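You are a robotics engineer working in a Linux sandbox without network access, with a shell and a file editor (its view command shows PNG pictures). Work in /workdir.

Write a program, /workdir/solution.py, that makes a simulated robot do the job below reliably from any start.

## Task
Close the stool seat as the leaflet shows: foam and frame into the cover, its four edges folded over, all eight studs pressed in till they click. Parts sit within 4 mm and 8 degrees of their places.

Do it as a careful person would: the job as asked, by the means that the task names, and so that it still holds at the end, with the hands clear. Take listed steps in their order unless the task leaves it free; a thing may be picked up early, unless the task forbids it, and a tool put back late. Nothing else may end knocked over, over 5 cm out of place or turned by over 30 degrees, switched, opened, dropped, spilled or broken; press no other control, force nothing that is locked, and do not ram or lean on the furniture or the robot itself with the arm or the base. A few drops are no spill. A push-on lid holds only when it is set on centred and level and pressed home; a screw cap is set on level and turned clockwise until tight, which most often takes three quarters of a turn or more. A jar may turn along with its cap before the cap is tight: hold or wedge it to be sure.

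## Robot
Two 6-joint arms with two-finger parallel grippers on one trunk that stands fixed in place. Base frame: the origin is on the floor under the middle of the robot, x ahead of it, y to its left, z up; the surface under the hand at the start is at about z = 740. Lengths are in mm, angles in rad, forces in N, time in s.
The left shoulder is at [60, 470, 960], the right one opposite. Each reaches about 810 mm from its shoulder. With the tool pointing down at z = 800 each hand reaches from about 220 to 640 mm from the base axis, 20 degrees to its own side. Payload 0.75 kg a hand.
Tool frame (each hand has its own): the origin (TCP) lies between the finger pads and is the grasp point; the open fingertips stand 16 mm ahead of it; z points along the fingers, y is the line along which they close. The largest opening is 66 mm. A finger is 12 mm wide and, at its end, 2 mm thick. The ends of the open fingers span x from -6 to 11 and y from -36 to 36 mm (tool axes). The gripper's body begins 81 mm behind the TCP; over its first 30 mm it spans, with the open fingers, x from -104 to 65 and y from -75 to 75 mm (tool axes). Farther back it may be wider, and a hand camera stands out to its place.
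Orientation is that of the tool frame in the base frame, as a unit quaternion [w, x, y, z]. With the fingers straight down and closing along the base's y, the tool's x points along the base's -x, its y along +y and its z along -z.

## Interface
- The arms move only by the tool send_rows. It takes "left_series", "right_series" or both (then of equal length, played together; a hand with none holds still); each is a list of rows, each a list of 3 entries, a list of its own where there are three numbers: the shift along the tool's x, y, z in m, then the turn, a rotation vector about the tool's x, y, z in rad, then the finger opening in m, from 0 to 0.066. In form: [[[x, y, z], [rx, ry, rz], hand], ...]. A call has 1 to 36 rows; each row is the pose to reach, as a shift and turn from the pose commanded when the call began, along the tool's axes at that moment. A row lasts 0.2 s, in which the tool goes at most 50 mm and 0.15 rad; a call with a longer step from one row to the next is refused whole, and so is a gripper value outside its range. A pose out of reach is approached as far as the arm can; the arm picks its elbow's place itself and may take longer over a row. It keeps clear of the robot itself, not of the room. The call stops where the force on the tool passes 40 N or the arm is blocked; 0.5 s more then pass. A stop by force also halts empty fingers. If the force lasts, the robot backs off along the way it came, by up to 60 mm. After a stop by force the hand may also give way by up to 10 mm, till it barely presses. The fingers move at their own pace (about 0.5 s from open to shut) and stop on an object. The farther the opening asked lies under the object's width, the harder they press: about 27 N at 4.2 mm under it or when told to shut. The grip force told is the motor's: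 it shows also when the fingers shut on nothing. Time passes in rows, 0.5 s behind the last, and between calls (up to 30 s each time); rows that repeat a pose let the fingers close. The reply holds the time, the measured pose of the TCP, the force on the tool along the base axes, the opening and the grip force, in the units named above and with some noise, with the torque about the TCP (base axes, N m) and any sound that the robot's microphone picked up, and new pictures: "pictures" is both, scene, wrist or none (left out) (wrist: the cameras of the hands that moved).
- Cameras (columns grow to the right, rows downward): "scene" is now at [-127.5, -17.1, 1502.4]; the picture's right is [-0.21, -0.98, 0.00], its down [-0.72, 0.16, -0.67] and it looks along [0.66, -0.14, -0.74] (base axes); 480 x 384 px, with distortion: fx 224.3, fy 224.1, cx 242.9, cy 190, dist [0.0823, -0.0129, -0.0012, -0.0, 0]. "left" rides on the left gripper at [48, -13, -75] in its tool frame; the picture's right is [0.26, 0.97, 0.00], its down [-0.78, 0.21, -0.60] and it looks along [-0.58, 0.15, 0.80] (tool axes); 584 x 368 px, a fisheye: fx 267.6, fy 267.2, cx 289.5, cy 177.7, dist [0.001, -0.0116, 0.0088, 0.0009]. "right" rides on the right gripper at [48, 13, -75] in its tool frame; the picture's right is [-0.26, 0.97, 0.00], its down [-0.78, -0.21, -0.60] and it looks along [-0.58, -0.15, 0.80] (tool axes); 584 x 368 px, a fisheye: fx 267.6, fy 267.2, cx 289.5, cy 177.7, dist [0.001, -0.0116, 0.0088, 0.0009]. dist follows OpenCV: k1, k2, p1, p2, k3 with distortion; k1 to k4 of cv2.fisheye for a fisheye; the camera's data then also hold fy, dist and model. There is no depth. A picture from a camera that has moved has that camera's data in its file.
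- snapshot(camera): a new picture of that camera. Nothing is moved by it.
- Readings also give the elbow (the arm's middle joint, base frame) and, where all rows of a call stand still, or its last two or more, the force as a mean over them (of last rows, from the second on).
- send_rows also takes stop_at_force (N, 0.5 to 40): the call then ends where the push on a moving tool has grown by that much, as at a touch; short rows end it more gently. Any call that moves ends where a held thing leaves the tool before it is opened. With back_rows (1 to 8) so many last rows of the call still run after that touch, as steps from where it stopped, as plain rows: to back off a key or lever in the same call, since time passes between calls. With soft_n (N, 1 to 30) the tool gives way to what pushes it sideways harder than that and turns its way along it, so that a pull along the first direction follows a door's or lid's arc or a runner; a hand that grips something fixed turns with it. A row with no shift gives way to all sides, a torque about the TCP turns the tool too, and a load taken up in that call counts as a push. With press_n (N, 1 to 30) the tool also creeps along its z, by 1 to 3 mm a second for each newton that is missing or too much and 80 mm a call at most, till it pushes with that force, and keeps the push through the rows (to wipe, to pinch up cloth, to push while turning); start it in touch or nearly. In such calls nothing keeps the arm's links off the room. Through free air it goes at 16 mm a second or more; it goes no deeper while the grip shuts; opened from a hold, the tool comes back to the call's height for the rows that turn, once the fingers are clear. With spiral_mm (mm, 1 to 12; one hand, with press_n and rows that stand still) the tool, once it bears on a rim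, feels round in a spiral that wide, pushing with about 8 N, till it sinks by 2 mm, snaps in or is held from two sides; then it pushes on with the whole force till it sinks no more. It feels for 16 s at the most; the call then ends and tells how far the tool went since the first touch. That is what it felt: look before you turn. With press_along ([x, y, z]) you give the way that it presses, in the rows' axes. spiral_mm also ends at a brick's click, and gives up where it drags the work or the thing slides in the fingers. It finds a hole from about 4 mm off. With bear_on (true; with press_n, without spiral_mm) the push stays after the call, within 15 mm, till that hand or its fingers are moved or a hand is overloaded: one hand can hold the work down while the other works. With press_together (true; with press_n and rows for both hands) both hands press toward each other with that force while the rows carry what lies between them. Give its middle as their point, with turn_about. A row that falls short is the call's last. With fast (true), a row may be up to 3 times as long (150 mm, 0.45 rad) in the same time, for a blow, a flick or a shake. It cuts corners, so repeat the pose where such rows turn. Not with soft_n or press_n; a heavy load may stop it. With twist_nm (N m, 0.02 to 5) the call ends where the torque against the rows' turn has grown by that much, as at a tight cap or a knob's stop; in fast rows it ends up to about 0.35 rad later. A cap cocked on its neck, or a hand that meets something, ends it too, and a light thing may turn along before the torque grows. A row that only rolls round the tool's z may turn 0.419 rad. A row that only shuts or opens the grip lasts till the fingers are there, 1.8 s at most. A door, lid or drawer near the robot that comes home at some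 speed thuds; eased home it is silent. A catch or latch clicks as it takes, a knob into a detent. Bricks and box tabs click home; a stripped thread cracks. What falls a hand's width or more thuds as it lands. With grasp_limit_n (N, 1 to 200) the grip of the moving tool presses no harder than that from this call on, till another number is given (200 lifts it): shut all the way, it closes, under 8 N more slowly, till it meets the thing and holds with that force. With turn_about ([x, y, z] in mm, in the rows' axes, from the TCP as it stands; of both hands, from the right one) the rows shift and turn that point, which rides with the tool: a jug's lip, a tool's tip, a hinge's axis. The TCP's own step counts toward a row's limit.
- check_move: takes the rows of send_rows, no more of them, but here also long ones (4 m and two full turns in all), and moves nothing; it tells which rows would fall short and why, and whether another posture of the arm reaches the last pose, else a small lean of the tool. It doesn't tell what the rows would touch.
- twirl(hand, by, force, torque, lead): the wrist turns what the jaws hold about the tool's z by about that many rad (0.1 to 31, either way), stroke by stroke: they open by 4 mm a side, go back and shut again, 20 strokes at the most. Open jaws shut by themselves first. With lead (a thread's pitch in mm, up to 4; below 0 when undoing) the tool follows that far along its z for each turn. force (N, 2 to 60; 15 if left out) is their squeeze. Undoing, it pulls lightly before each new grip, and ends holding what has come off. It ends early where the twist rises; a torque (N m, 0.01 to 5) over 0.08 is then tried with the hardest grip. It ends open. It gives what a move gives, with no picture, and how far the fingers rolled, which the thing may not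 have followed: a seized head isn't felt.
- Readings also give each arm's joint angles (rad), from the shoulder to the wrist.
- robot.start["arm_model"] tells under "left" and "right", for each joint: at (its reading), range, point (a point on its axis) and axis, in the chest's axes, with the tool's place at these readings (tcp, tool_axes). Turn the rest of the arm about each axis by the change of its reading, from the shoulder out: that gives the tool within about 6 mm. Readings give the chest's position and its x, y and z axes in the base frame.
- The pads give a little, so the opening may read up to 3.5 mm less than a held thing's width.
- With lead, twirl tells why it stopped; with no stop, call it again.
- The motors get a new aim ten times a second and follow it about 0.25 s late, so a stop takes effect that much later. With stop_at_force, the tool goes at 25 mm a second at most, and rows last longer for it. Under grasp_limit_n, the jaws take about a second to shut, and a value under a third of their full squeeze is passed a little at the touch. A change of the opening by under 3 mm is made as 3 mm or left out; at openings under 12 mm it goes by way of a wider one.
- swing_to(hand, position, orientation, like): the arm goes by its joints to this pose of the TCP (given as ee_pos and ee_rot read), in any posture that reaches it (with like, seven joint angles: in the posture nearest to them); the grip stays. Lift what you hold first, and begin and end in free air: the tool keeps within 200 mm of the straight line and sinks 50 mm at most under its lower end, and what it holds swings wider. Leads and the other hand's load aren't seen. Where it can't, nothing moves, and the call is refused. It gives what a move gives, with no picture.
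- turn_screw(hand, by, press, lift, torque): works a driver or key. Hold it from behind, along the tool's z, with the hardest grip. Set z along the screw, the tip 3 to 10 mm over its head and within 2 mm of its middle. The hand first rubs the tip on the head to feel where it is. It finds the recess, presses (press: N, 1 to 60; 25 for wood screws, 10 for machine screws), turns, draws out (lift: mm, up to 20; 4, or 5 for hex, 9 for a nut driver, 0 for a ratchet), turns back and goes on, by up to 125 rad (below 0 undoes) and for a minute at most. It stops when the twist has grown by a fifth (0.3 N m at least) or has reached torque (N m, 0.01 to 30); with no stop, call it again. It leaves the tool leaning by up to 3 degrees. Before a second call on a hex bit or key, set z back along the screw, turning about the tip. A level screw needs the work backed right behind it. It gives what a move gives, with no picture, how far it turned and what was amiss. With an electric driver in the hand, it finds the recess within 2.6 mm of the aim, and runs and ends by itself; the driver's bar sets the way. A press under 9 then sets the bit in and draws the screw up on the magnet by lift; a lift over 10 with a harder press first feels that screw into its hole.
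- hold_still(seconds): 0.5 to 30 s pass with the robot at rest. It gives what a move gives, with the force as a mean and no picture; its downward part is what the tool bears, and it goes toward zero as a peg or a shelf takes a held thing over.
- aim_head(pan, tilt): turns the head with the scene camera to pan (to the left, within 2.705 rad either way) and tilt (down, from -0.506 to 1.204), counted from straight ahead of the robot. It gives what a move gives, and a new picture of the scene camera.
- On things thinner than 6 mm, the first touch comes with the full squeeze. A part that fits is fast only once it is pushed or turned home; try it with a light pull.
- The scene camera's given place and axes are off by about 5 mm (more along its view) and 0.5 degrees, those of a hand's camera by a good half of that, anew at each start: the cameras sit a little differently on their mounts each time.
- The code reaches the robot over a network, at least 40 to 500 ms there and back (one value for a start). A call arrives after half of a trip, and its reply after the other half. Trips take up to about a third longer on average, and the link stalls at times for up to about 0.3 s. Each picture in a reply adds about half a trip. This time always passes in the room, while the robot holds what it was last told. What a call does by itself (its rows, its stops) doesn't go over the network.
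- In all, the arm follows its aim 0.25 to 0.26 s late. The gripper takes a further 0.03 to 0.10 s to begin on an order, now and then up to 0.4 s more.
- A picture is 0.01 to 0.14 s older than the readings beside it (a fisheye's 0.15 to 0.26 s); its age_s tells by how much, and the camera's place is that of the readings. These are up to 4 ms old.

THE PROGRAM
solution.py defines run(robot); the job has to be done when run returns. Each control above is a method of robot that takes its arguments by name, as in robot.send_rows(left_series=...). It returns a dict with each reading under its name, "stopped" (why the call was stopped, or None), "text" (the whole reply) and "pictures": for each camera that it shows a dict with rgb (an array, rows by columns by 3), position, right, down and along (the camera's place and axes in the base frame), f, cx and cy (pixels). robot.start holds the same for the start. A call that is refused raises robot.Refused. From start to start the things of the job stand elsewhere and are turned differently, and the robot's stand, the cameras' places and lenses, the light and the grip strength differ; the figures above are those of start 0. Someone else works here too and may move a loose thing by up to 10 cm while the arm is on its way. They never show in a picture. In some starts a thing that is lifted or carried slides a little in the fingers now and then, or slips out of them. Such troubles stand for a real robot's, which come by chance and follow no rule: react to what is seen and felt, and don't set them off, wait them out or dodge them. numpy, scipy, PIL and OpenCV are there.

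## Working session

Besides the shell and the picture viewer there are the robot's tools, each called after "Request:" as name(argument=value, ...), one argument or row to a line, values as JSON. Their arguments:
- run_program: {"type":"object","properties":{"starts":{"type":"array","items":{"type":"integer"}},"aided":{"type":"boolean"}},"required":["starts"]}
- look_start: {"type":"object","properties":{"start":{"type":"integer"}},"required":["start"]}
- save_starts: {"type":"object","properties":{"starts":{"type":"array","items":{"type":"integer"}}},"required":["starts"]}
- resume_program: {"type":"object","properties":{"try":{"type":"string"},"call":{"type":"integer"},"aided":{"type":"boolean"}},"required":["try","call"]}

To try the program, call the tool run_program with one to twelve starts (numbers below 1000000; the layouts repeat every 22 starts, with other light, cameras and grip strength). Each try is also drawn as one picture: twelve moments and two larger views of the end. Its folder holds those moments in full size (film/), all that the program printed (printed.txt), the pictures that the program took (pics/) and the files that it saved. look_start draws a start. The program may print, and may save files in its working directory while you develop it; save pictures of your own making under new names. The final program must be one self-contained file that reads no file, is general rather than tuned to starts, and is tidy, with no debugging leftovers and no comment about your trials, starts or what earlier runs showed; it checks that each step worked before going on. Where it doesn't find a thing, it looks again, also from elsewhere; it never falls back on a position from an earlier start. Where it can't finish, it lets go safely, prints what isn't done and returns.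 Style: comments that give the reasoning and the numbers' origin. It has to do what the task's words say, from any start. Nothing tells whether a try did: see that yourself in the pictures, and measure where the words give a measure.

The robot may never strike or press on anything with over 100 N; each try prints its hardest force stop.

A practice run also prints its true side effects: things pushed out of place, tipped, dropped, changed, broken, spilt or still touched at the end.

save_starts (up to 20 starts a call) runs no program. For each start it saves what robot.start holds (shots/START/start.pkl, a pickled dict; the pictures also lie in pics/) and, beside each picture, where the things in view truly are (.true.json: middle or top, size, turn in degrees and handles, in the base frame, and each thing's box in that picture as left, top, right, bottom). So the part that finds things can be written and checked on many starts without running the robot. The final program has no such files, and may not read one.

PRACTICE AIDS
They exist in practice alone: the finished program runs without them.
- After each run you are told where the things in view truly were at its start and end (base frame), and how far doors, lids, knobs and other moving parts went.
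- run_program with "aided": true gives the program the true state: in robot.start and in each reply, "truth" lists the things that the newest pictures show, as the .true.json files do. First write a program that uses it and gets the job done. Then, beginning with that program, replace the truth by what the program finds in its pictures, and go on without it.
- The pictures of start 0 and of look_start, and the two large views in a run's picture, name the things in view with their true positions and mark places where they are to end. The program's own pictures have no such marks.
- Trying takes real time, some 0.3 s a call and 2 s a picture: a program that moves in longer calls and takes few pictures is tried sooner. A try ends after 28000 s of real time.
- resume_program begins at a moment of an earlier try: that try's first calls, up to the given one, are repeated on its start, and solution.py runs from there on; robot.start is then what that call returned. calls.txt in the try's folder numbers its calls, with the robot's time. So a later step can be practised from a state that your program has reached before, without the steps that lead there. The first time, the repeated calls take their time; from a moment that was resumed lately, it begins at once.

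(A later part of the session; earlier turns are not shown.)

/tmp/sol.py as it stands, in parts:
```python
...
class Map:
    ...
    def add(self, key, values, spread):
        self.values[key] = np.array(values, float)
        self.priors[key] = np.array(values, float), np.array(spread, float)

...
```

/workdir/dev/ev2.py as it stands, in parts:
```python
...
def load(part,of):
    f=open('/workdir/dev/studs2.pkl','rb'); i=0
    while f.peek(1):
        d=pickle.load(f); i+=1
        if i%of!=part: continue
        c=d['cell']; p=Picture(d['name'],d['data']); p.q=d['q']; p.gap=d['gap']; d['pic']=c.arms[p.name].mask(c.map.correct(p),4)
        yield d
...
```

Request:
run_program(
  starts=[20,21,200,201,202,203,204,205,206,207,208,209],
  aided=false,
)

```text
start 20: the program ran to its end; ended at 1513 s after 708 calls; force stops 0; side effects: none; picture: runs/069_start20/film.png
truly, at the start (base frame, mm): sewn seat cover middle [390.0, -34.0, 764.0], turned -99.0 degrees; cored foam cushion middle [405.0, 402.0, 760.0], turned -94.0 degrees; webbed stool frame middle [405.0, -381.0, 750.0], turned 8.0 degrees; seat stud middle [452.0, 216.0, 754.0], turned 157.0 degrees; seat stud middle [667.0, 305.0, 754.0], turned 153.0 degrees; seat stud middle [600.0, 149.0, 754.0], turned 174.0 degrees; seat stud middle [379.0, 170.0, 754.0], turned 76.0 degrees; seat stud middle [614.0, -200.0, 754.0], turned 155.0 degrees; seat stud middle [666.0, -493.0, 754.0], turned -7.0 degrees; seat stud middle [728.0, -321.0, 754.0], turned 148.0 degrees; right cover edge middle [366.0, -192.0, 790.0], turned to 132.0 degrees (shut 0.0, open 140.0); front cover edge middle [246.0, -12.0, 790.0], turned to 132.0 degrees (shut 0.0, open 140.0); left cover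 edge middle [414.0, 125.0, 790.0], turned to 132.0 degrees (shut 0.0, open 140.0); back cover edge middle [534.0, -55.0, 790.0], turned to 132.0 degrees (shut 0.0, open 140.0); stud block middle [596.0, -360.0, 752.0], turned -90.0 degrees
truly, at the end (base frame, mm): sewn seat cover middle [368.0, -1.0, 764.0], turned -90.0 degrees; cored foam cushion middle [369.0, -3.0, 764.0], turned -90.0 degrees; webbed stool frame middle [369.0, 0.0, 794.0], turned -90.0 degrees; seat stud middle [267.0, 70.0, 806.0], turned -127.0 degrees; seat stud middle [471.0, 69.0, 806.0], turned 97.0 degrees; seat stud middle [427.0, 116.0, 806.0], turned -100.0 degrees; seat stud middle [311.0, 117.0, 806.0], turned -176.0 degrees; seat stud middle [267.0, -70.0, 806.0], turned 15.0 degrees; seat stud middle [311.0, -117.0, 806.0], turned -150.0 degrees; seat stud middle [427.0, -118.0, 806.0], turned 35.0 degrees; seat stud middle [471.0, -71.0, 806.0], turned 137.0 degrees; right cover edge middle [368.0, -129.0, 803.0], turned to -0.0 degrees (shut 0.0, open 140.0); left cover edge middle [368.0, 127.0, 803.0], turned to -0.0 degrees (shut 0.0, open 140.0); stud block middle [596.0, -360.0, 752.0], turned -90.0 degrees; stud block middle [596.0, 300.0, 752.0], turned -90.0 degrees; notched rail middle [468.0, 785.0, 764.0], turned -90.0 degrees
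truly, parts that move: right cover edge turns from 0 (shut) to 140 (open) degrees: 132 at the start, -0 to 132.7 on the way, -0 at the end; front cover edge turns from 0 (shut) to 140 (open) degrees: 132 at the start, -0 to 132.3 on the way, -0 at the end; left cover edge turns from 0 (shut) to 140 (open) degrees: 132 at the start, -0 to 132.6 on the way, -0 at the end; back cover edge turns from 0 (shut) to 140 (open) degrees: 132 at the start, -0 to 132.5 on the way, -0 at the end

start 21: the program ran to its end; ended at 1237 s after 610 calls; force stops 0; side effects: none; picture: runs/069_start21/film.png
truly, at the start (base frame, mm): sewn seat cover middle [391.0, -12.0, 764.0], turned -84.0 degrees; cored foam cushion middle [345.0, 299.0, 760.0], turned 2.0 degrees; webbed stool frame middle [353.0, -422.0, 750.0], turned -6.0 degrees; seat stud middle [605.0, 427.0, 754.0], turned -163.0 degrees; seat stud middle [637.0, 193.0, 754.0], turned -29.0 degrees; seat stud middle [554.0, 176.0, 754.0], turned 102.0 degrees; seat stud middle [514.0, 408.0, 754.0], turned -123.0 degrees; seat stud middle [611.0, -283.0, 754.0], turned -115.0 degrees; seat stud middle [608.0, -399.0, 754.0], turned 77.0 degrees; left cover edge middle [374.0, 147.0, 790.0], turned to 132.0 degrees (shut 0.0, open 140.0); front cover edge middle [246.0, -28.0, 790.0], turned to 132.0 degrees (shut 0.0, open 140.0); right cover edge middle [408.0, -172.0, 790.0], turned to 132.0 degrees (shut 0.0, open 140.0); back cover edge middle [536.0, 3.0, 790.0], turned to 132.0 degrees (shut 0.0, open 140.0); stud block middle [546.0, 300.0, 752.0], turned -90.0 degrees; stud block middle [546.0, -360.0, 752.0], turned -90.0 degrees
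truly, at the end (base frame, mm): sewn seat cover middle [374.0, 5.0, 764.0], turned -91.0 degrees; cored foam cushion middle [375.0, 5.0, 764.0], turned -91.0 degrees; webbed stool frame middle [373.0, 6.0, 794.0], turned 89.0 degrees; seat stud middle [272.0, 77.0, 807.0], turned 145.0 degrees; seat stud middle [724.0, 180.0, 750.0], turned -100.0 degrees; seat stud middle [316.0, 124.0, 807.0], turned 168.0 degrees; seat stud middle [430.0, -112.0, 807.0], turned -91.0 degrees; seat stud middle [475.0, -65.0, 807.0], turned 162.0 degrees; seat stud middle [270.0, -63.0, 807.0], turned 93.0 degrees; seat stud middle [314.0, -110.0, 807.0], turned 101.0 degrees; stud block middle [546.0, -360.0, 752.0], turned -90.0 degrees; stud block middle [546.0, 300.0, 752.0], turned -90.0 degrees; left cover edge middle [375.0, 133.0, 803.0], turned to -0.0 degrees (shut 0.0, open 140.0); right cover edge middle [373.0, -123.0, 803.0], turned to -0.0 degrees (shut 0.0, open 140.0); notched rail middle [418.0, 785.0, 764.0], turned -90.0 degrees
truly, parts that move: left cover edge turns from 0 (shut) to 140 (open) degrees: 132 at the start, -0 to 132.6 on the way, -0 at the end; front cover edge turns from 0 (shut) to 140 (open) degrees: 132 at the start, -0 to 132.3 on the way, 0.6 at the end; right cover edge turns from 0 (shut) to 140 (open) degrees: 132 at the start, -0 to 132.7 on the way, -0 at the end; back cover edge turns from 0 (shut) to 140 (open) degrees: 132 at the start, -0 to 132.5 on the way, -0 at the end
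setting a stud: a stud is not where it was
setting a stud: a stud is cornered
setting a stud: a stud is cornered
setting a stud: a stud is cornered
setting a stud: a stud is cornered
setting a stud: a stud is cornered
setting a stud: a stud is cornered
setting a stud: a stud is cornered
setting a stud: a stud is cornered
setting a stud: a stud is cornered
setting a stud: a stud is cornered
setting a stud: a stud is cornered
setting a stud: a stud is cornered
Giving up at setting a stud.
getting clear: a place is out of the left arm's reach
Not done: setting 1 of the studs, pressing 8 of the studs home.

start 200: the program ran to its end; ended at 1240 s after 638 calls; force stops 0; side effects: none; picture: runs/069_start200/film.png
truly, at the start (base frame, mm): sewn seat cover middle [402.0, -26.0, 764.0], turned -97.0 degrees; cored foam cushion middle [342.0, 335.0, 760.0], turned 4.0 degrees; webbed stool frame middle [351.0, -339.0, 750.0], turned -8.0 degrees; seat stud middle [551.0, 443.0, 754.0], turned -6.0 degrees; seat stud middle [533.0, 174.0, 754.0], turned 135.0 degrees; seat stud middle [641.0, 206.0, 754.0], turned 112.0 degrees; seat stud middle [739.0, -346.0, 754.0], turned -21.0 degrees; seat stud middle [485.0, -509.0, 754.0], turned -170.0 degrees; notched rail middle [418.0, 785.0, 764.0], turned -90.0 degrees; right cover edge middle [382.0, -185.0, 790.0], turned to 132.0 degrees (shut 0.0, open 140.0); stud block middle [546.0, -360.0, 752.0], turned -90.0 degrees; long cleat middle [353.0, 872.0, 746.0], turned -90.0 degrees; back cover edge middle [546.0, -43.0, 790.0], turned to 132.0 degrees (shut 0.0, open 140.0); front cover edge middle [257.0, -8.0, 790.0], turned to 132.0 degrees (shut 0.0, open 140.0)
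truly, at the end (base frame, mm): sewn seat cover middle [363.0, 8.0, 764.0], turned -90.0 degrees; cored foam cushion middle [364.0, 9.0, 764.0], turned -89.0 degrees; webbed stool frame middle [363.0, 7.0, 794.0], turned -90.0 degrees; seat stud middle [420.0, 125.0, 806.0], turned -140.0 degrees; seat stud middle [260.0, 77.0, 806.0], turned 41.0 degrees; seat stud middle [304.0, 124.0, 806.0], turned -148.0 degrees; seat stud middle [464.0, 78.0, 806.0], turned 89.0 degrees; seat stud middle [421.0, -109.0, 806.0], turned 96.0 degrees; seat stud middle [465.0, -62.0, 806.0], turned -27.0 degrees; seat stud middle [261.0, -63.0, 806.0], turned 7.0 degrees; seat stud middle [305.0, -110.0, 806.0], turned -78.0 degrees; stud block middle [546.0, -360.0, 752.0], turned -90.0 degrees; left cover edge middle [362.0, 136.0, 803.0], turned to -0.0 degrees (shut 0.0, open 140.0); stud block middle [546.0, 300.0, 752.0], turned -90.0 degrees; right cover edge middle [364.0, -120.0, 803.0], turned to -0.0 degrees (shut 0.0, open 140.0); notched rail middle [418.0, 785.0, 764.0], turned -90.0 degrees
truly, parts that move: right cover edge turns from 0 (shut) to 140 (open) degrees: 132 at the start, -0 to 132.6 on the way, -0 at the end; back cover edge turns from 0 (shut) to 140 (open) degrees: 132 at the start, -0 to 132.4 on the way, -0 at the end; front cover edge turns from 0 (shut) to 140 (open) degrees: 132 at the start, -0 to 132.2 on the way, -0 at the end; left cover edge turns from 0 (shut) to 140 (open) degrees: 132 at the start, -0 to 132.5 on the way, -0 at the end

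start 201: the program ran to its end; ended at 1447 s after 723 calls; force stops 0; side effects: none; picture: runs/069_start201/film.png
truly, at the start (base frame, mm): sewn seat cover middle [394.0, -57.0, 764.0], turned -101.0 degrees; cored foam cushion middle [360.0, 262.0, 760.0], turned -4.0 degrees; webbed stool frame middle [344.0, -415.0, 750.0], turned -2.0 degrees; seat stud middle [613.0, 215.0, 754.0], turned -160.0 degrees; seat stud middle [554.0, 158.0, 754.0], turned -42.0 degrees; seat stud middle [692.0, -342.0, 754.0], turned 0.0 degrees; seat stud middle [621.0, -356.0, 754.0], turned -108.0 degrees; seat stud middle [606.0, -290.0, 754.0], turned -31.0 degrees; right cover edge middle [364.0, -215.0, 790.0], turned to 132.0 degrees (shut 0.0, open 140.0); stud block middle [546.0, -360.0, 752.0], turned -90.0 degrees; notched rail middle [418.0, 785.0, 764.0], turned -90.0 degrees; long cleat middle [353.0, 872.0, 746.0], turned -90.0 degrees; back cover edge middle [537.0, -84.0, 790.0], turned to 132.0 degrees (shut 0.0, open 140.0); front cover edge middle [251.0, -30.0, 790.0], turned to 132.0 degrees (shut 0.0, open 140.0)
truly, at the end (base frame, mm): sewn seat cover middle [369.0, -5.0, 764.0], turned -91.0 degrees; cored foam cushion middle [368.0, -6.0, 764.0], turned -91.0 degrees; webbed stool frame middle [368.0, -4.0, 794.0], turned 89.0 degrees; seat stud middle [471.0, 64.0, 806.0], turned -8.0 degrees; seat stud middle [267.0, 68.0, 806.0], turned 174.0 degrees; seat stud middle [428.0, 112.0, 806.0], turned -157.0 degrees; seat stud middle [312.0, 114.0, 806.0], turned 33.0 degrees; seat stud middle [469.0, -76.0, 806.0], turned -171.0 degrees; seat stud middle [424.0, -122.0, 806.0], turned -46.0 degrees; seat stud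 middle [265.0, -72.0, 806.0], turned -156.0 degrees; seat stud middle [308.0, -120.0, 806.0], turned 109.0 degrees; stud block middle [546.0, -360.0, 752.0], turned -90.0 degrees; stud block middle [546.0, 300.0, 752.0], turned -90.0 degrees; right cover edge middle [367.0, -133.0, 803.0], turned to -0.0 degrees (shut 0.0, open 140.0); left cover edge middle [372.0, 123.0, 803.0], turned to -0.0 degrees (shut 0.0, open 140.0); notched rail middle [418.0, 785.0, 764.0], turned -90.0 degrees
truly, parts that move: right cover edge turns from 0 (shut) to 140 (open) degrees: 132 at the start, -0 to 132.7 on the way, -0 at the end; back cover edge turns from 0 (shut) to 140 (open) degrees: 132 at the start, -0 to 132.6 on the way, -0 at the end; front cover edge turns from 0 (shut) to 140 (open) degrees: 132 at the start, -0 to 132.4 on the way, -0 at the end; left cover edge turns from 0 (shut) to 140 (open) degrees: 132 at the start, -0 to 132.6 on the way, -0 at the end

start 202: the program ran to its end; ended at 1520 s after 681 calls; force stops 0; side effects: none; picture: runs/069_start202/film.png
truly, at the start (base frame, mm): sewn seat cover middle [393.0, -56.0, 764.0], turned -82.0 degrees; cored foam cushion middle [357.0, 266.0, 760.0], turned -6.0 degrees; webbed stool frame middle [344.0, -467.0, 750.0], turned 174.0 degrees; seat stud middle [472.0, -290.0, 754.0], turned -70.0 degrees; seat stud middle [616.0, -396.0, 754.0], turned 83.0 degrees; seat stud middle [580.0, -234.0, 754.0], turned 90.0 degrees; right cover edge middle [414.0, -215.0, 790.0], turned to 132.0 degrees (shut 0.0, open 140.0); notched rail middle [418.0, 785.0, 764.0], turned -90.0 degrees; front cover edge middle [248.0, -76.0, 790.0], turned to 132.0 degrees (shut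 0.0, open 140.0); long cleat middle [353.0, 872.0, 746.0], turned -90.0 degrees; stud block middle [546.0, -360.0, 752.0], turned -90.0 degrees; back cover edge middle [537.0, -37.0, 790.0], turned to 132.0 degrees (shut 0.0, open 140.0)
truly, at the end (base frame, mm): sewn seat cover middle [371.0, 2.0, 764.0], turned -89.0 degrees; cored foam cushion middle [371.0, 1.0, 764.0], turned -89.0 degrees; webbed stool frame middle [372.0, 3.0, 794.0], turned -89.0 degrees; seat stud middle [268.0, 71.0, 806.0], turned -105.0 degrees; seat stud middle [427.0, 122.0, 806.0], turned -5.0 degrees; seat stud middle [472.0, 76.0, 806.0], turned 133.0 degrees; seat stud middle [311.0, 119.0, 806.0], turned -110.0 degrees; seat stud middle [317.0, -115.0, 806.0], turned -59.0 degrees; seat stud middle [433.0, -112.0, 806.0], turned -152.0 degrees; seat stud middle [476.0, -64.0, 806.0], turned 65.0 degrees; seat stud middle [272.0, -69.0, 806.0], turned -21.0 degrees; stud block middle [546.0, -360.0, 752.0], turned -90.0 degrees; stud block middle [546.0, 300.0, 752.0], turned -90.0 degrees; left cover edge middle [368.0, 130.0, 803.0], turned to -0.0 degrees (shut 0.0, open 140.0); right cover edge middle [375.0, -126.0, 803.0], turned to -0.0 degrees (shut 0.0, open 140.0); notched rail middle [418.0, 785.0, 764.0], turned -90.0 degrees
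truly, parts that move: right cover edge turns from 0 (shut) to 140 (open) degrees: 132 at the start, -0 to 132.7 on the way, -0 at the end; front cover edge turns from 0 (shut) to 140 (open) degrees: 132 at the start, -0 to 132.4 on the way, -0 at the end; back cover edge turns from 0 (shut) to 140 (open) degrees: 132 at the start, -0 to 132.5 on the way, -0 at the end; left cover edge turns from 0 (shut) to 140 (open) degrees: 132 at the start, -0 to 132.6 on the way, -0 at the end
putting the frame in: the frame is not where it was
setting a stud: a stud is not where it was

start 203: the program ran to its end; ended at 1655 s after 783 calls; force stops 0; side effects: none; picture: runs/069_start203/film.png
truly, at the start (base frame, mm): sewn seat cover middle [395.0, -44.0, 764.0], turned -87.0 degrees; cored foam cushion middle [358.0, 252.0, 760.0], turned 1.0 degrees; webbed stool frame middle [350.0, -344.0, 750.0], turned -5.0 degrees; seat stud middle [546.0, 142.0, 754.0], turned -169.0 degrees; seat stud middle [419.0, 413.0, 754.0], turned -101.0 degrees; seat stud middle [616.0, 126.0, 754.0], turned 36.0 degrees; seat stud middle [505.0, 193.0, 754.0], turned 175.0 degrees; seat stud middle [562.0, -558.0, 754.0], turned 129.0 degrees; seat stud middle [612.0, -363.0, 754.0], turned 164.0 degrees; seat stud middle [603.0, -203.0, 754.0], turned -97.0 degrees; seat stud middle [691.0, -310.0, 754.0], turned -27.0 degrees; right cover edge middle [402.0, -204.0, 790.0], turned to 132.0 degrees (shut 0.0, open 140.0); left cover edge middle [387.0, 117.0, 790.0], turned to 132.0 degrees (shut 0.0, open 140.0); stud block middle [546.0, -360.0, 752.0], turned -90.0 degrees; front cover edge middle [249.0, -50.0, 790.0], turned to 132.0 degrees (shut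 0.0, open 140.0); back cover edge middle [540.0, -37.0, 790.0], turned to 132.0 degrees (shut 0.0, open 140.0)
truly, at the end (base frame, mm): sewn seat cover middle [370.0, 13.0, 764.0], turned -88.0 degrees; cored foam cushion middle [369.0, 11.0, 764.0], turned -89.0 degrees; webbed stool frame middle [369.0, 14.0, 794.0], turned -88.0 degrees; seat stud middle [265.0, 81.0, 806.0], turned 175.0 degrees; seat stud middle [307.0, 129.0, 806.0], turned -175.0 degrees; seat stud middle [423.0, 132.0, 806.0], turned 57.0 degrees; seat stud middle [469.0, 86.0, 806.0], turned 41.0 degrees; seat stud middle [314.0, -105.0, 806.0], turned -58.0 degrees; seat stud middle [473.0, -54.0, 806.0], turned 147.0 degrees; seat stud middle [269.0, -59.0, 806.0], turned -72.0 degrees; seat stud middle [430.0, -102.0, 806.0], turned 57.0 degrees; stud block middle [546.0, -360.0, 752.0], turned -90.0 degrees; left cover edge middle [366.0, 141.0, 803.0], turned to -0.0 degrees (shut 0.0, open 140.0); right cover edge middle [373.0, -115.0, 803.0], turned to -0.0 degrees (shut 0.0, open 140.0); stud block middle [564.0, 286.0, 752.0], turned -85.0 degrees; notched rail middle [418.0, 785.0, 764.0], turned -90.0 degrees
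truly, parts that move: right cover edge turns from 0 (shut) to 140 (open) degrees: 132 at the start, -0 to 132.8 on the way, -0 at the end; left cover edge turns from 0 (shut) to 140 (open) degrees: 132 at the start, -0 to 132.7 on the way, -0 at the end; front cover edge turns from 0 (shut) to 140 (open) degrees: 132 at the start, -0 to 132.4 on the way, -0 at the end; back cover edge turns from 0 (shut) to 140 (open) degrees: 132 at the start, -0 to 132.6 on the way, -0 at the end

start 204: the program ran to its end; ended at 2092 s after 893 calls; force stops 0; side effects: none; picture: runs/069_start204/film.png
truly, at the start (base frame, mm): sewn seat cover middle [378.0, -67.0, 764.0], turned -91.0 degrees; cored foam cushion middle [352.0, 225.0, 760.0], turned 5.0 degrees; webbed stool frame middle [326.0, -389.0, 750.0], turned -3.0 degrees; seat stud middle [555.0, 129.0, 754.0], turned 94.0 degrees; seat stud middle [556.0, 49.0, 754.0], turned -79.0 degrees; seat stud middle [728.0, 268.0, 754.0], turned 87.0 degrees; seat stud middle [604.0, -395.0, 754.0], turned -162.0 degrees; seat stud middle [580.0, -302.0, 754.0], turned 74.0 degrees; seat stud middle [625.0, -399.0, 754.0], turned 81.0 degrees; left cover edge middle [381.0, 94.0, 790.0], turned to 132.0 degrees (shut 0.0, open 140.0); right cover edge middle [375.0, -227.0, 790.0], turned to 132.0 degrees (shut 0.0, open 140.0); front cover edge middle [232.0, -64.0, 790.0], turned to 132.0 degrees (shut 0.0, open 140.0); back cover edge middle [523.0, -69.0, 790.0], turned to 132.0 degrees (shut 0.0, open 140.0); stud block middle [545.0, -429.0, 752.0], turned -78.0 degrees; stud block middle [546.0, 250.0, 752.0], turned -90.0 degrees; leaflet middle [743.0, -43.0, 873.0], turned -94.0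 degrees
truly, at the end (base frame, mm): sewn seat cover middle [376.0, 7.0, 764.0], turned -90.0 degrees; cored foam cushion middle [377.0, 5.0, 764.0], turned 90.0 degrees; webbed stool frame middle [377.0, 6.0, 794.0], turned -90.0 degrees; seat stud middle [319.0, 124.0, 806.0], turned -169.0 degrees; seat stud middle [435.0, 123.0, 806.0], turned -144.0 degrees; seat stud middle [479.0, 76.0, 806.0], turned 89.0 degrees; seat stud middle [275.0, 77.0, 806.0], turned 67.0 degrees; seat stud middle [274.0, -63.0, 806.0], turned 91.0 degrees; seat stud middle [434.0, -111.0, 806.0], turned -166.0 degrees; seat stud middle [318.0, -110.0, 806.0], turned 116.0 degrees; seat stud middle [478.0, -64.0, 806.0], turned 106.0 degrees; stud block middle [544.0, -430.0, 752.0], turned -77.0 degrees; left cover edge middle [377.0, 135.0, 803.0], turned to -0.0 degrees (shut 0.0, open 140.0); right cover edge middle [376.0, -121.0, 803.0], turned to -0.0 degrees (shut 0.0, open 140.0); stud block middle [546.0, 250.0, 752.0], turned -90.0 degrees; notched rail middle [418.0, 735.0, 764.0], turned -90.0 degrees
truly, parts that move: left cover edge turns from 0 (shut) to 140 (open) degrees: 132 at the start, -0 to 132.8 on the way, -0 at the end; right cover edge turns from 0 (shut) to 140 (open) degrees: 132 at the start, -0 to 132.9 on the way, -0 at the end; front cover edge turns from 0 (shut) to 140 (open) degrees: 132 at the start, -0 to 132.4 on the way, -0 at the end; back cover edge turns from 0 (shut) to 140 (open) degrees: 132 at the start, -0 to 132.7 on the way, -0 at the end
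setting a stud: a stud is not where it was
setting a stud: a stud is harder to get at than it seemed
setting a stud: a stud is not where it was
setting a stud: a stud is not where it was
setting a stud: a stud is not where it was
setting a stud: a stud is not where it was
setting a stud: a stud is not where it was

start 205: the program ran to its end; ended at 1632 s after 741 calls; force stops 0; side effects: none; picture: runs/069_start205/film.png
truly, at the start (base frame, mm): sewn seat cover middle [376.0, 14.0, 764.0], turned -95.0 degrees; cored foam cushion middle [339.0, 360.0, 760.0], turned 172.0 degrees; webbed stool frame middle [332.0, -383.0, 750.0], turned 2.0 degrees; seat stud middle [583.0, -31.0, 754.0], turned -162.0 degrees; seat stud middle [598.0, 220.0, 754.0], turned -80.0 degrees; seat stud middle [614.0, 283.0, 754.0], turned -157.0 degrees; seat stud middle [643.0, -380.0, 754.0], turned -162.0 degrees; seat stud middle [594.0, -175.0, 754.0], turned 155.0 degrees; seat stud middle [424.0, -225.0, 754.0], turned -23.0 degrees; seat stud middle [617.0, -333.0, 754.0], turned 146.0 degrees; left cover edge middle [388.0, 174.0, 790.0], turned to 132.0 degrees (shut 0.0, open 140.0); front cover edge middle [230.0, 25.0, 790.0], turned to 132.0 degrees (shut 0.0, open 140.0); back cover edge middle [521.0, 2.0, 790.0], turned to 132.0 degrees (shut 0.0, open 140.0); right cover edge middle [363.0, -146.0, 790.0], turned to 132.0 degrees (shut 0.0, open 140.0); stud block middle [556.0, -370.0, 752.0], turned -87.0 degrees; stud block middle [546.0, 300.0, 752.0], turned -90.0 degrees
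truly, at the end (base frame, mm): sewn seat cover middle [375.0, -2.0, 764.0], turned -90.0 degrees; cored foam cushion middle [376.0, 0.0, 764.0], turned 90.0 degrees; webbed stool frame middle [376.0, -2.0, 794.0], turned 90.0 degrees; seat stud middle [318.0, -119.0, 806.0], turned 132.0 degrees; seat stud middle [317.0, 115.0, 806.0], turned -87.0 degrees; seat stud middle [273.0, 68.0, 806.0], turned 150.0 degrees; seat stud middle [433.0, 115.0, 806.0], turned -40.0 degrees; seat stud middle [434.0, -119.0, 806.0], turned -129.0 degrees; seat stud middle [274.0, -72.0, 806.0], turned -148.0 degrees; seat stud middle [477.0, 68.0, 806.0], turned 45.0 degrees; seat stud middle [478.0, -72.0, 806.0], turned -62.0 degrees; stud block middle [556.0, -372.0, 752.0], turned -87.0 degrees; stud block middle [546.0, 300.0, 752.0], turned -90.0 degrees; right cover edge middle [375.0, -130.0, 803.0], turned to -0.0 degrees (shut 0.0, open 140.0); left cover edge middle [375.0, 126.0, 803.0], turned to -0.0 degrees (shut 0.0, open 140.0); notched rail middle [418.0, 785.0, 764.0], turned -90.0 degrees
truly, parts that move: left cover edge turns from 0 (shut) to 140 (open) degrees: 132 at the start, -0 to 132.6 on the way, -0 at the end; front cover edge turns from 0 (shut) to 140 (open) degrees: 132 at the start, -0 to 132.3 on the way, -0 at the end; back cover edge turns from 0 (shut) to 140 (open) degrees: 132 at the start, -0 to 132.5 on the way, -0 at the end; right cover edge turns from 0 (shut) to 140 (open) degrees: 132 at the start, -0 to 132.7 on the way, -0 at the end
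setting a stud: a stud is not where it was
setting a stud: a stud is harder to get at than it seemed

start 206: the program ran to its end; ended at 1391 s after 727 calls; force stops 0; side effects: none; picture: runs/069_start206/film.png
truly, at the start (base frame, mm): sewn seat cover middle [461.0, -52.0, 764.0], turned -89.0 degrees; cored foam cushion middle [387.0, 305.0, 760.0], turned 7.0 degrees; webbed stool frame middle [377.0, -413.0, 750.0], turned -2.0 degrees; seat stud middle [721.0, 304.0, 754.0], turned -158.0 degrees; seat stud middle [589.0, 180.0, 754.0], turned -106.0 degrees; seat stud middle [533.0, -395.0, 750.0], turned 88.0 degrees; seat stud middle [750.0, -403.0, 754.0], turned 82.0 degrees; seat stud middle [639.0, -414.0, 754.0], turned -101.0 degrees; right cover edge middle [464.0, -212.0, 790.0], turned to 132.0 degrees (shut 0.0, open 140.0); notched rail middle [468.0, 785.0, 764.0], turned -90.0 degrees; stud block middle [577.0, -386.0, 752.0], turned -97.0 degrees; long cleat middle [403.0, 872.0, 746.0], turned -90.0 degrees; front cover edge middle [315.0, -55.0, 790.0], turned to 132.0 degrees (shut 0.0, open 140.0); back cover edge middle [606.0, -49.0, 790.0], turned to 132.0 degrees (shut 0.0, open 140.0)
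truly, at the end (base frame, mm): sewn seat cover middle [374.0, -10.0, 764.0], turned -91.0 degrees; cored foam cushion middle [374.0, -11.0, 764.0], turned -91.0 degrees; webbed stool frame middle [372.0, -10.0, 794.0], turned 89.0 degrees; seat stud middle [432.0, 106.0, 806.0], turned -61.0 degrees; seat stud middle [271.0, 62.0, 806.0], turned 16.0 degrees; seat stud middle [475.0, 59.0, 806.0], turned -166.0 degrees; seat stud middle [316.0, 108.0, 806.0], turned -130.0 degrees; seat stud middle [473.0, -81.0, 806.0], turned -153.0 degrees; seat stud middle [429.0, -128.0, 806.0], turned -174.0 degrees; seat stud middle [269.0, -78.0, 806.0], turned -4.0 degrees; seat stud middle [313.0, -126.0, 806.0], turned -147.0 degrees; stud block middle [577.0, -386.0, 752.0], turned -97.0 degrees; right cover edge middle [372.0, -138.0, 803.0], turned to -0.0 degrees (shut 0.0, open 140.0); left cover edge middle [375.0, 118.0, 803.0], turned to -0.0 degrees (shut 0.0, open 140.0); stud block middle [596.0, 300.0, 752.0], turned -90.0 degrees; notched rail middle [468.0, 785.0, 764.0], turned -90.0 degrees
truly, parts that move: right cover edge turns from 0 (shut) to 140 (open) degrees: 132 at the start, -0 to 132.6 on the way, -0 at the end; front cover edge turns from 0 (shut) to 140 (open) degrees: 132 at the start, -0 to 132.3 on the way, -0 at the end; back cover edge turns from 0 (shut) to 140 (open) degrees: 132 at the start, -0 to 132.5 on the way, -0 at the end; left cover edge turns from 0 (shut) to 140 (open) degrees: 132 at the start, -0 to 132.6 on the way, -0 at the end

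start 207: the program ran to its end; ended at 1450 s after 728 calls; force stops 0; side effects: none; picture: runs/069_start207/film.png
truly, at the start (base frame, mm): sewn seat cover middle [395.0, -94.0, 764.0], turned -93.0 degrees; cored foam cushion middle [376.0, 300.0, 760.0], turned 1.0 degrees; webbed stool frame middle [410.0, -427.0, 750.0], turned 1.0 degrees; seat stud middle [601.0, 9.0, 754.0], turned -119.0 degrees; seat stud middle [572.0, 327.0, 762.0], turned 86.0 degrees; seat stud middle [725.0, 311.0, 754.0], turned -6.0 degrees; seat stud middle [654.0, 384.0, 754.0], turned 97.0 degrees; seat stud middle [637.0, -47.0, 754.0], turned -14.0 degrees; seat stud middle [658.0, -346.0, 754.0], turned -41.0 degrees; seat stud middle [584.0, -280.0, 754.0], turned 27.0 degrees; right cover edge middle [388.0, -254.0, 790.0], turned to 132.0 degrees (shut 0.0, open 140.0); left cover edge middle [402.0, 66.0, 790.0], turned to 132.0 degrees (shut 0.0, open 140.0); front cover edge middle [250.0, -87.0, 790.0], turned to 132.0 degrees (shut 0.0, open 140.0); back cover edge middle [540.0, -100.0, 790.0], turned to 132.0 degrees (shut 0.0, open 140.0); stud block middle [596.0, 250.0, 752.0], turned -90.0 degrees; stud block middle [596.0, -410.0, 752.0], turned -90.0 degrees
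truly, at the end (base frame, mm): sewn seat cover middle [372.0, 5.0, 764.0], turned -89.0 degrees; cored foam cushion middle [373.0, 3.0, 764.0], turned -89.0 degrees; webbed stool frame middle [372.0, 5.0, 794.0], turned 91.0 degrees; seat stud middle [473.0, 77.0, 806.0], turned -79.0 degrees; seat stud middle [312.0, 121.0, 806.0], turned 32.0 degrees; seat stud middle [428.0, 123.0, 806.0], turned 52.0 degrees; seat stud middle [269.0, 73.0, 806.0], turned 123.0 degrees; seat stud middle [475.0, -63.0, 806.0], turned 17.0 degrees; seat stud middle [271.0, -67.0, 806.0], turned -9.0 degrees; seat stud middle [432.0, -111.0, 806.0], turned 129.0 degrees; seat stud middle [316.0, -113.0, 806.0], turned -38.0 degrees; stud block middle [596.0, -410.0, 752.0], turned -90.0 degrees; left cover edge middle [370.0, 133.0, 803.0], turned to -0.0 degrees (shut 0.0, open 140.0); right cover edge middle [374.0, -123.0, 803.0], turned to -0.0 degrees (shut 0.0, open 140.0); notched rail middle [468.0, 735.0, 764.0], turned -90.0 degrees; stud block middle [597.0, 250.0, 752.0], turned -90.0 degrees
truly, parts that move: right cover edge turns from 0 (shut) to 140 (open) degrees: 132 at the start, -0 to 132.7 on the way, -0 at the end; left cover edge turns from 0 (shut) to 140 (open) degrees: 132 at the start, -0 to 132.6 on the way, -0 at the end; front cover edge turns from 0 (shut) to 140 (open) degrees: 132 at the start, -0 to 132.3 on the way, -0 at the end; back cover edge turns from 0 (shut) to 140 (open) degrees: 132 at the start, -0 to 132.5 on the way, -0 at the end
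putting the frame in: the frame has slipped out of the fingers
setting a stud: a stud is harder to get at than it seemed
setting a stud: a stud is harder to get at than it seemed
setting a stud: a stud is harder to get at than it seemed

start 208: the program ran to its end; ended at 1578 s after 671 calls; force stops 0; side effects: none; picture: runs/069_start208/film.png
truly, at the start (base frame, mm): sewn seat cover middle [376.0, -21.0, 764.0], turned -87.0 degrees; cored foam cushion middle [338.0, 346.0, 760.0], turned -5.0 degrees; webbed stool frame middle [338.0, -387.0, 750.0], turned -4.0 degrees; seat stud middle [651.0, 337.0, 754.0], turned -11.0 degrees; seat stud middle [609.0, 374.0, 754.0], turned 74.0 degrees; seat stud middle [493.0, 167.0, 754.0], turned 109.0 degrees; seat stud middle [637.0, 295.0, 754.0], turned 166.0 degrees; seat stud middle [658.0, -322.0, 754.0], turned -25.0 degrees; seat stud middle [579.0, -133.0, 754.0], turned 109.0 degrees; seat stud middle [611.0, -210.0, 754.0], turned 163.0 degrees; left cover edge middle [367.0, 139.0, 790.0], turned to 132.0 degrees (shut 0.0, open 140.0); right cover edge middle [385.0, -182.0, 790.0], turned to 132.0 degrees (shut 0.0, open 140.0); front cover edge middle [231.0, -30.0, 790.0], turned to 132.0 degrees (shut 0.0, open 140.0); back cover edge middle [521.0, -13.0, 790.0], turned to 132.0 degrees (shut 0.0, open 140.0); stud block middle [546.0, 300.0, 752.0], turned -90.0 degrees; stud block middle [546.0, -360.0, 752.0], turned -90.0 degrees
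truly, at the end (base frame, mm): sewn seat cover middle [371.0, -4.0, 764.0], turned -90.0 degrees; cored foam cushion middle [372.0, -3.0, 764.0], turned -90.0 degrees; webbed stool frame middle [371.0, -4.0, 794.0], turned 90.0 degrees; seat stud middle [473.0, 67.0, 806.0], turned -75.0 degrees; seat stud middle [269.0, 65.0, 806.0], turned 20.0 degrees; seat stud middle [313.0, 113.0, 806.0], turned 95.0 degrees; seat stud middle [429.0, 113.0, 806.0], turned 152.0 degrees; seat stud middle [314.0, -121.0, 806.0], turned 26.0 degrees; seat stud middle [474.0, -73.0, 806.0], turned 10.0 degrees; seat stud middle [270.0, -75.0, 806.0], turned 154.0 degrees; seat stud middle [430.0, -121.0, 806.0], turned 104.0 degrees; stud block middle [546.0, -360.0, 752.0], turned -90.0 degrees; stud block middle [546.0, 300.0, 752.0], turned -90.0 degrees; right cover edge middle [371.0, -131.0, 803.0], turned to -0.0 degrees (shut 0.0, open 140.0); left cover edge middle [370.0, 124.0, 803.0], turned to -0.0 degrees (shut 0.0, open 140.0); notched rail middle [418.0, 785.0, 764.0], turned -90.0 degrees
truly, parts that move: left cover edge turns from 0 (shut) to 140 (open) degrees: 132 at the start, -0 to 132.7 on the way, -0 at the end; right cover edge turns from 0 (shut) to 140 (open) degrees: 132 at the start, -0 to 132.8 on the way, -0 at the end; front cover edge turns from 0 (shut) to 140 (open) degrees: 132 at the start, -0 to 132.4 on the way, -0 at the end; back cover edge turns from 0 (shut) to 140 (open) degrees: 132 at the start, -0 to 132.6 on the way, -0 at the end

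start 209: the program ran to its end; ended at 1473 s after 717 calls; force stops 0; side effects: none; picture: runs/069_start209/film.png
truly, at the start (base frame, mm): sewn seat cover middle [378.0, -65.0, 764.0], turned -92.0 degrees; cored foam cushion middle [403.0, 260.0, 760.0], turned 8.0 degrees; webbed stool frame middle [403.0, -382.0, 750.0], turned -2.0 degrees; seat stud middle [702.0, 217.0, 754.0], turned -120.0 degrees; seat stud middle [582.0, 390.0, 754.0], turned -31.0 degrees; seat stud middle [642.0, 235.0, 754.0], turned -50.0 degrees; seat stud middle [738.0, 324.0, 754.0], turned -102.0 degrees; seat stud middle [675.0, -368.0, 754.0], turned 46.0 degrees; seat stud middle [695.0, -549.0, 754.0], turned -50.0 degrees; seat stud middle [749.0, -329.0, 754.0], turned -42.0 degrees; left cover edge middle [384.0, 96.0, 790.0], turned to 132.0 degrees (shut 0.0, open 140.0); right cover edge middle [372.0, -225.0, 790.0], turned to 132.0 degrees (shut 0.0, open 140.0); front cover edge middle [232.0, -59.0, 790.0], turned to 132.0 degrees (shut 0.0, open 140.0); back cover edge middle [523.0, -70.0, 790.0], turned to 132.0 degrees (shut 0.0, open 140.0); stud block middle [596.0, 250.0, 752.0], turned -90.0 degrees; stud block middle [596.0, -410.0, 752.0], turned -90.0 degrees
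truly, at the end (base frame, mm): sewn seat cover middle [364.0, -6.0, 764.0], turned -91.0 degrees; cored foam cushion middle [364.0, -8.0, 764.0], turned -91.0 degrees; webbed stool frame middle [364.0, -6.0, 794.0], turned -91.0 degrees; seat stud middle [425.0, 110.0, 806.0], turned -83.0 degrees; seat stud middle [309.0, 112.0, 806.0], turned -83.0 degrees; seat stud middle [264.0, 66.0, 806.0], turned -60.0 degrees; seat stud middle [468.0, 62.0, 806.0], turned 175.0 degrees; seat stud middle [261.0, -74.0, 806.0], turned 129.0 degrees; seat stud middle [465.0, -78.0, 806.0], turned 64.0 degrees; seat stud middle [419.0, -124.0, 806.0], turned 11.0 degrees; seat stud middle [303.0, -122.0, 806.0], turned 21.0 degrees; right cover edge middle [361.0, -134.0, 803.0], turned to -0.0 degrees (shut 0.0, open 140.0); stud block middle [596.0, -410.0, 752.0], turned -90.0 degrees; left cover edge middle [367.0, 122.0, 803.0], turned to -0.0 degrees (shut 0.0, open 140.0); notched rail middle [468.0, 735.0, 764.0], turned -90.0 degrees; stud block middle [596.0, 250.0, 752.0], turned -90.0 degrees
truly, parts that move: left cover edge turns from 0 (shut) to 140 (open) degrees: 132 at the start, -0 to 132.7 on the way, -0 at the end; right cover edge turns from 0 (shut) to 140 (open) degrees: 132 at the start, -0 to 132.8 on the way, -0 at the end; front cover edge turns from 0 (shut) to 140 (open) degrees: 132 at the start, -0 to 132.4 on the way, -0 at the end; back cover edge turns from 0 (shut) to 140 (open) degrees: 132 at the start, -0 to 132.6 on the way, -0 at the end
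```

View /workdir/runs/069_start21/film.png

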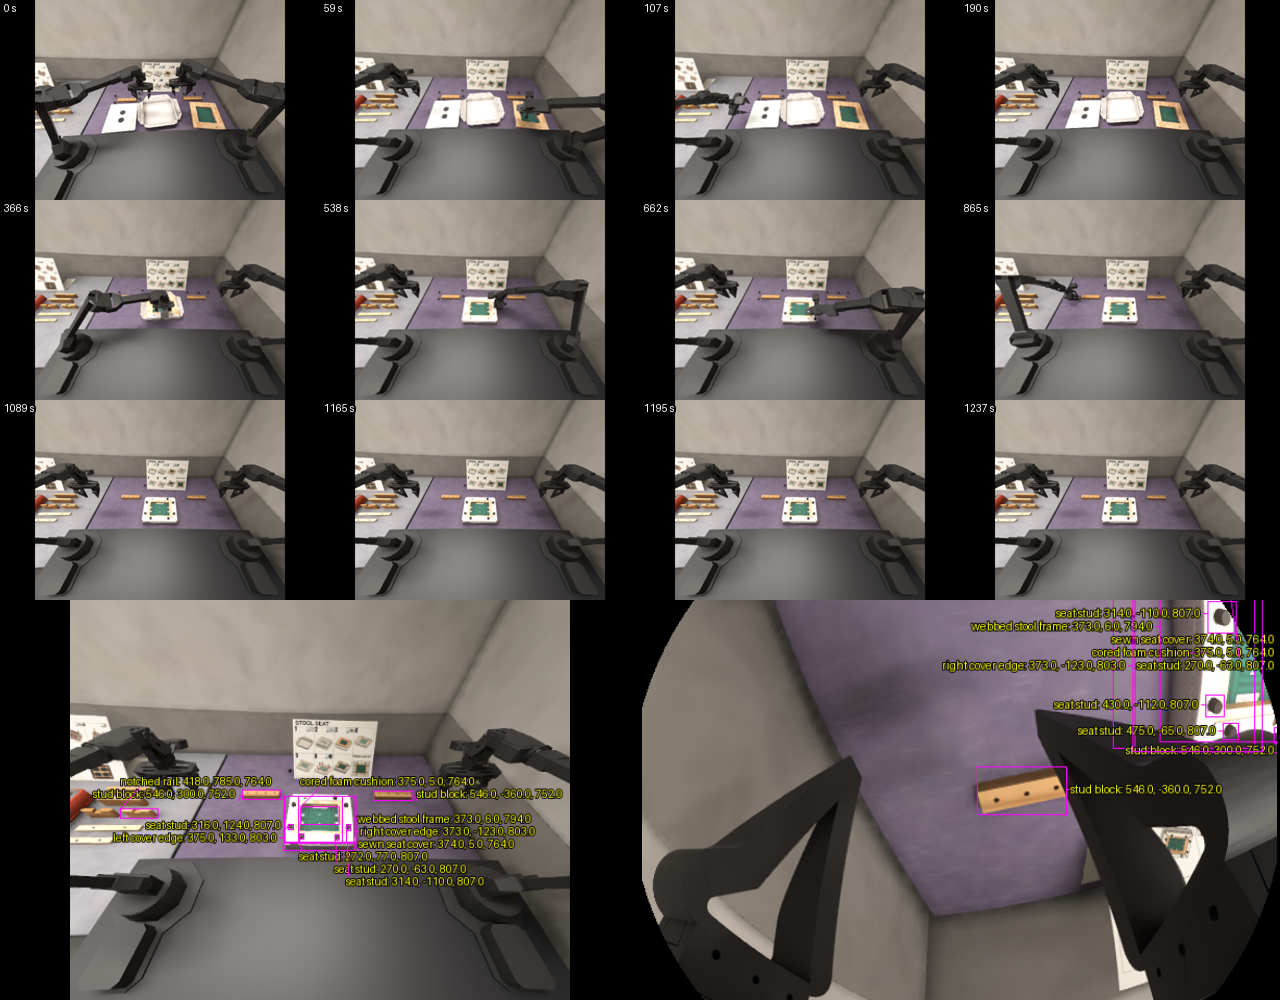

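```bash
cd /workdir/runs/069_start21; ls; ls pics | tr '\n' ' ' | cut -c1-3500; echo; tail -30 calls.txt | cut -c1-160
```

```text
calls.txt
film
film.png
pics
printed.txt
solution.py
000_left.json 000_left.png 000_right.json 000_right.png 000_scene.json 000_scene.png 001_scene.json 001_scene.png 007_scene.json 007_scene.png 008_scene.json 008_scene.png 011_right.json 011_right.png 014_right.json 014_right.png 017_right.json 017_right.png 020_right.json 020_right.png 023_right.json 023_right.png 026_right.json 026_right.png 029_right.json 029_right.png 031_right.json 031_right.png 034_scene.json 034_scene.png 037_left.json 037_left.png 039_left.json 039_left.png 042_left.json 042_left.png 045_left.json 045_left.png 048_left.json 048_left.png 051_left.json 051_left.png 054_left.json 054_left.png 057_left.json 057_left.png 060_scene.json 060_scene.png 061_scene.json 061_scene.png 062_scene.json 062_scene.png 064_left.json 064_left.png 067_right.json 067_right.png 071_left.json 071_left.png 073_left.json 073_left.png 076_left.json 076_left.png 078_right.json 078_right.png 080_scene.json 080_scene.png 084_right.json 084_right.png 095_scene.json 095_scene.png 098_left.json 098_left.png 105_left.json 105_left.png 117_right.json 117_right.png 125_right.json 125_right.png 133_right.json 133_right.png 135_right.json 135_right.png 141_scene.json 141_scene.png 143_right.json 143_right.png 146_right.json 146_right.png 157_left.json 157_left.png 168_left.json 168_left.png 176_left.json 176_left.png 178_left.json 178_left.png 185_left.json 185_left.png 199_left.json 199_left.png 203_right.json 203_right.png 214_scene.json 214_scene.png 216_right.json 216_right.png 227_scene.json 227_scene.png 229_right.json 229_right.png 244_right.json 244_right.png 247_left.json 247_left.png 259_left.json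 259_left.png 263_right.json 263_right.png 275_right.json 275_right.png 279_left.json 279_left.png 281_left.json 281_left.png 291_left.json 291_left.png 293_left.json 293_left.png 297_left.json 297_left.png 313_left.json 313_left.png 317_right.json 317_right.png 319_right.json 319_right.png 332_right.json 332_right.png 334_right.json 334_right.png 338_right.json 338_right.png 354_right.json 354_right.png 356_right.json 356_right.png 358_right.json 358_right.png 364_right.json 364_right.png 366_right.json 366_right.png 370_right.json 370_right.png 386_right.json 386_right.png 388_right.json 388_right.png 390_right.json 390_right.png 401_right.json 401_right.png 404_right.json 404_right.png 408_right.json 408_right.png 423_right.json 423_right.png 426_left.json 426_left.png 432_scene.json 432_scene.png 435_left.json 435_left.png 437_left.json 437_left.png 440_left.json 440_left.png 442_left.json 442_left.png 448_left.json 448_left.png 451_left.json 451_left.png 455_left.json 455_left.png 470_left.json 470_left.png 473_left.json 473_left.png 476_left.json 476_left.png 478_left.json 478_left.png 485_left.json 485_left.png 487_left.json 487_left.png 491_left.json 491_left.png 506_left.json 506_left.png 509_right.json 509_right.png 512_right.json 512_right.png 515_right.json 515_right.png 519_right.json 519_right.png 521_right.json 521_right.png 529_right.json 529_right.png 531_right.json 531_right.png 535_right.json 535_right.png 551_right.json 551_right.png 553_scene.json 553_scene.png 556_right.json 556_right.png 560_left.json 560_left.png 563_right.json 563_right.png 565_right.json 565_right.png 567_left.json 567_left.png 570_right.json 570_right.png 573_left.json 573_left.png 575_right.json 575_right.png 577_left.json 577_left.png 579_left.json 579_left.png 586_scene.json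 586_scene.png 588_left.json 588_left.png 593_scene.json 593_scene.png 595_le

581 1175.3 s swing_to
582 1179.7 s send_rows
583 1179.7 s snapshot
584 1184.4 s send_rows
585 1185.4 s send_rows
586 1186.6 s swing_to
587 1189.6 s send_rows
588 1190.3 s swing_to
589 1194.5 s send_rows
590 1194.5 s snapshot
591 1199.2 s send_rows
592 1200.1 s send_rows
593 1201.3 s swing_to
594 1204.2 s send_rows
595 1205.0 s swing_to
596 1209.2 s send_rows
597 1209.2 s snapshot
598 1213.9 s send_rows
599 1214.8 s send_rows
600 1216.0 s swing_to
601 1219.0 s send_rows
602 1219.8 s swing_to
603 1224.0 s send_rows
604 1224.0 s snapshot
605 1228.9 s send_rows
606 1229.8 s send_rows
607 1231.0 s swing_to
608 1235.5 s send_rows
609 1236.3 s swing_to
610 1237.1 s swing_to
```

Request:
save_starts(
  starts=[21,43,65],
)

```text
shots/21: start.pkl, pics/000_scene.true.json, pics/000_right.true.json, pics/000_left.true.json
shots/43: start.pkl, pics/000_scene.true.json, pics/000_right.true.json, pics/000_left.true.json
shots/65: start.pkl, pics/000_scene.true.json, pics/000_right.true.json, pics/000_left.true.json
```

```bash
cd /workdir; python3 - <<'E'
import json,glob,cv2,numpy as np
for s in (21,43,65):
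    seen=set()
    for f in glob.glob(f'shots/{s}/pics/*.true.json'):
        d=json.load(open(f)); d=d if isinstance(d,list) else d.get('things',d)
        for t in d:
            if t['name'] in('seat stud','leaflet'): seen.add((t['name'],tuple(t['centre']),t['yaw'],t.get('tilt')))
    print(s,sorted(seen))
fs=sorted(glob.glob('runs/069_start21/pics/*left.png')); print([f[-12:-9] for f in fs][-16:])
ims=[]
for n in ('064','071','073','076','560','567','573','577','579'):
    im=cv2.imread(f'runs/069_start21/pics/{n}_left.png'); cv2.putText(im,n,(3,14),0,.5,(0,255,255)); ims.append(im)
cv2.imwrite('view/a.png',np.vstack([np.hstack(ims[i:i+3]) for i in (0,3,6)]))
E
```

```text
21 [('seat stud', (514.0, 408.0, 754.0), -123.0, 0), ('seat stud', (554.0, 176.0, 754.0), 102.0, 0), ('seat stud', (605.0, 427.0, 754.0), -163.0, 0), ('seat stud', (608.0, -399.0, 754.0), 77.0, 0), ('seat stud', (611.0, -283.0, 754.0), -115.0, 0), ('seat stud', (637.0, 193.0, 754.0), -29.0, 0)]
43 [('leaflet', (761.0, -64.0, 873.0), -92.0, 0), ('seat stud', (514.0, 408.0, 754.0), -123.0, 0), ('seat stud', (554.0, 176.0, 754.0), 102.0, 0), ('seat stud', (574.0, -115.0, 754.0), 177.0, 0), ('seat stud', (605.0, 427.0, 754.0), -163.0, 0), ('seat stud', (608.0, -399.0, 754.0), 77.0, 0), ('seat stud', (611.0, -283.0, 754.0), -115.0, 0), ('seat stud', (637.0, 193.0, 754.0), -29.0, 0)]
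65 [('seat stud', (514.0, 408.0, 754.0), -123.0, 0), ('seat stud', (554.0, 176.0, 754.0), 102.0, 0), ('seat stud', (608.0, -399.0, 754.0), 77.0, 0), ('seat stud', (611.0, -283.0, 754.0), -115.0, 0), ('seat stud', (637.0, 193.0, 754.0), -29.0, 0)]
['560', '567', '573', '577', '579', '588', '595', '602', '609', '616', '623', '630', '637', '644', '651', '658']
```

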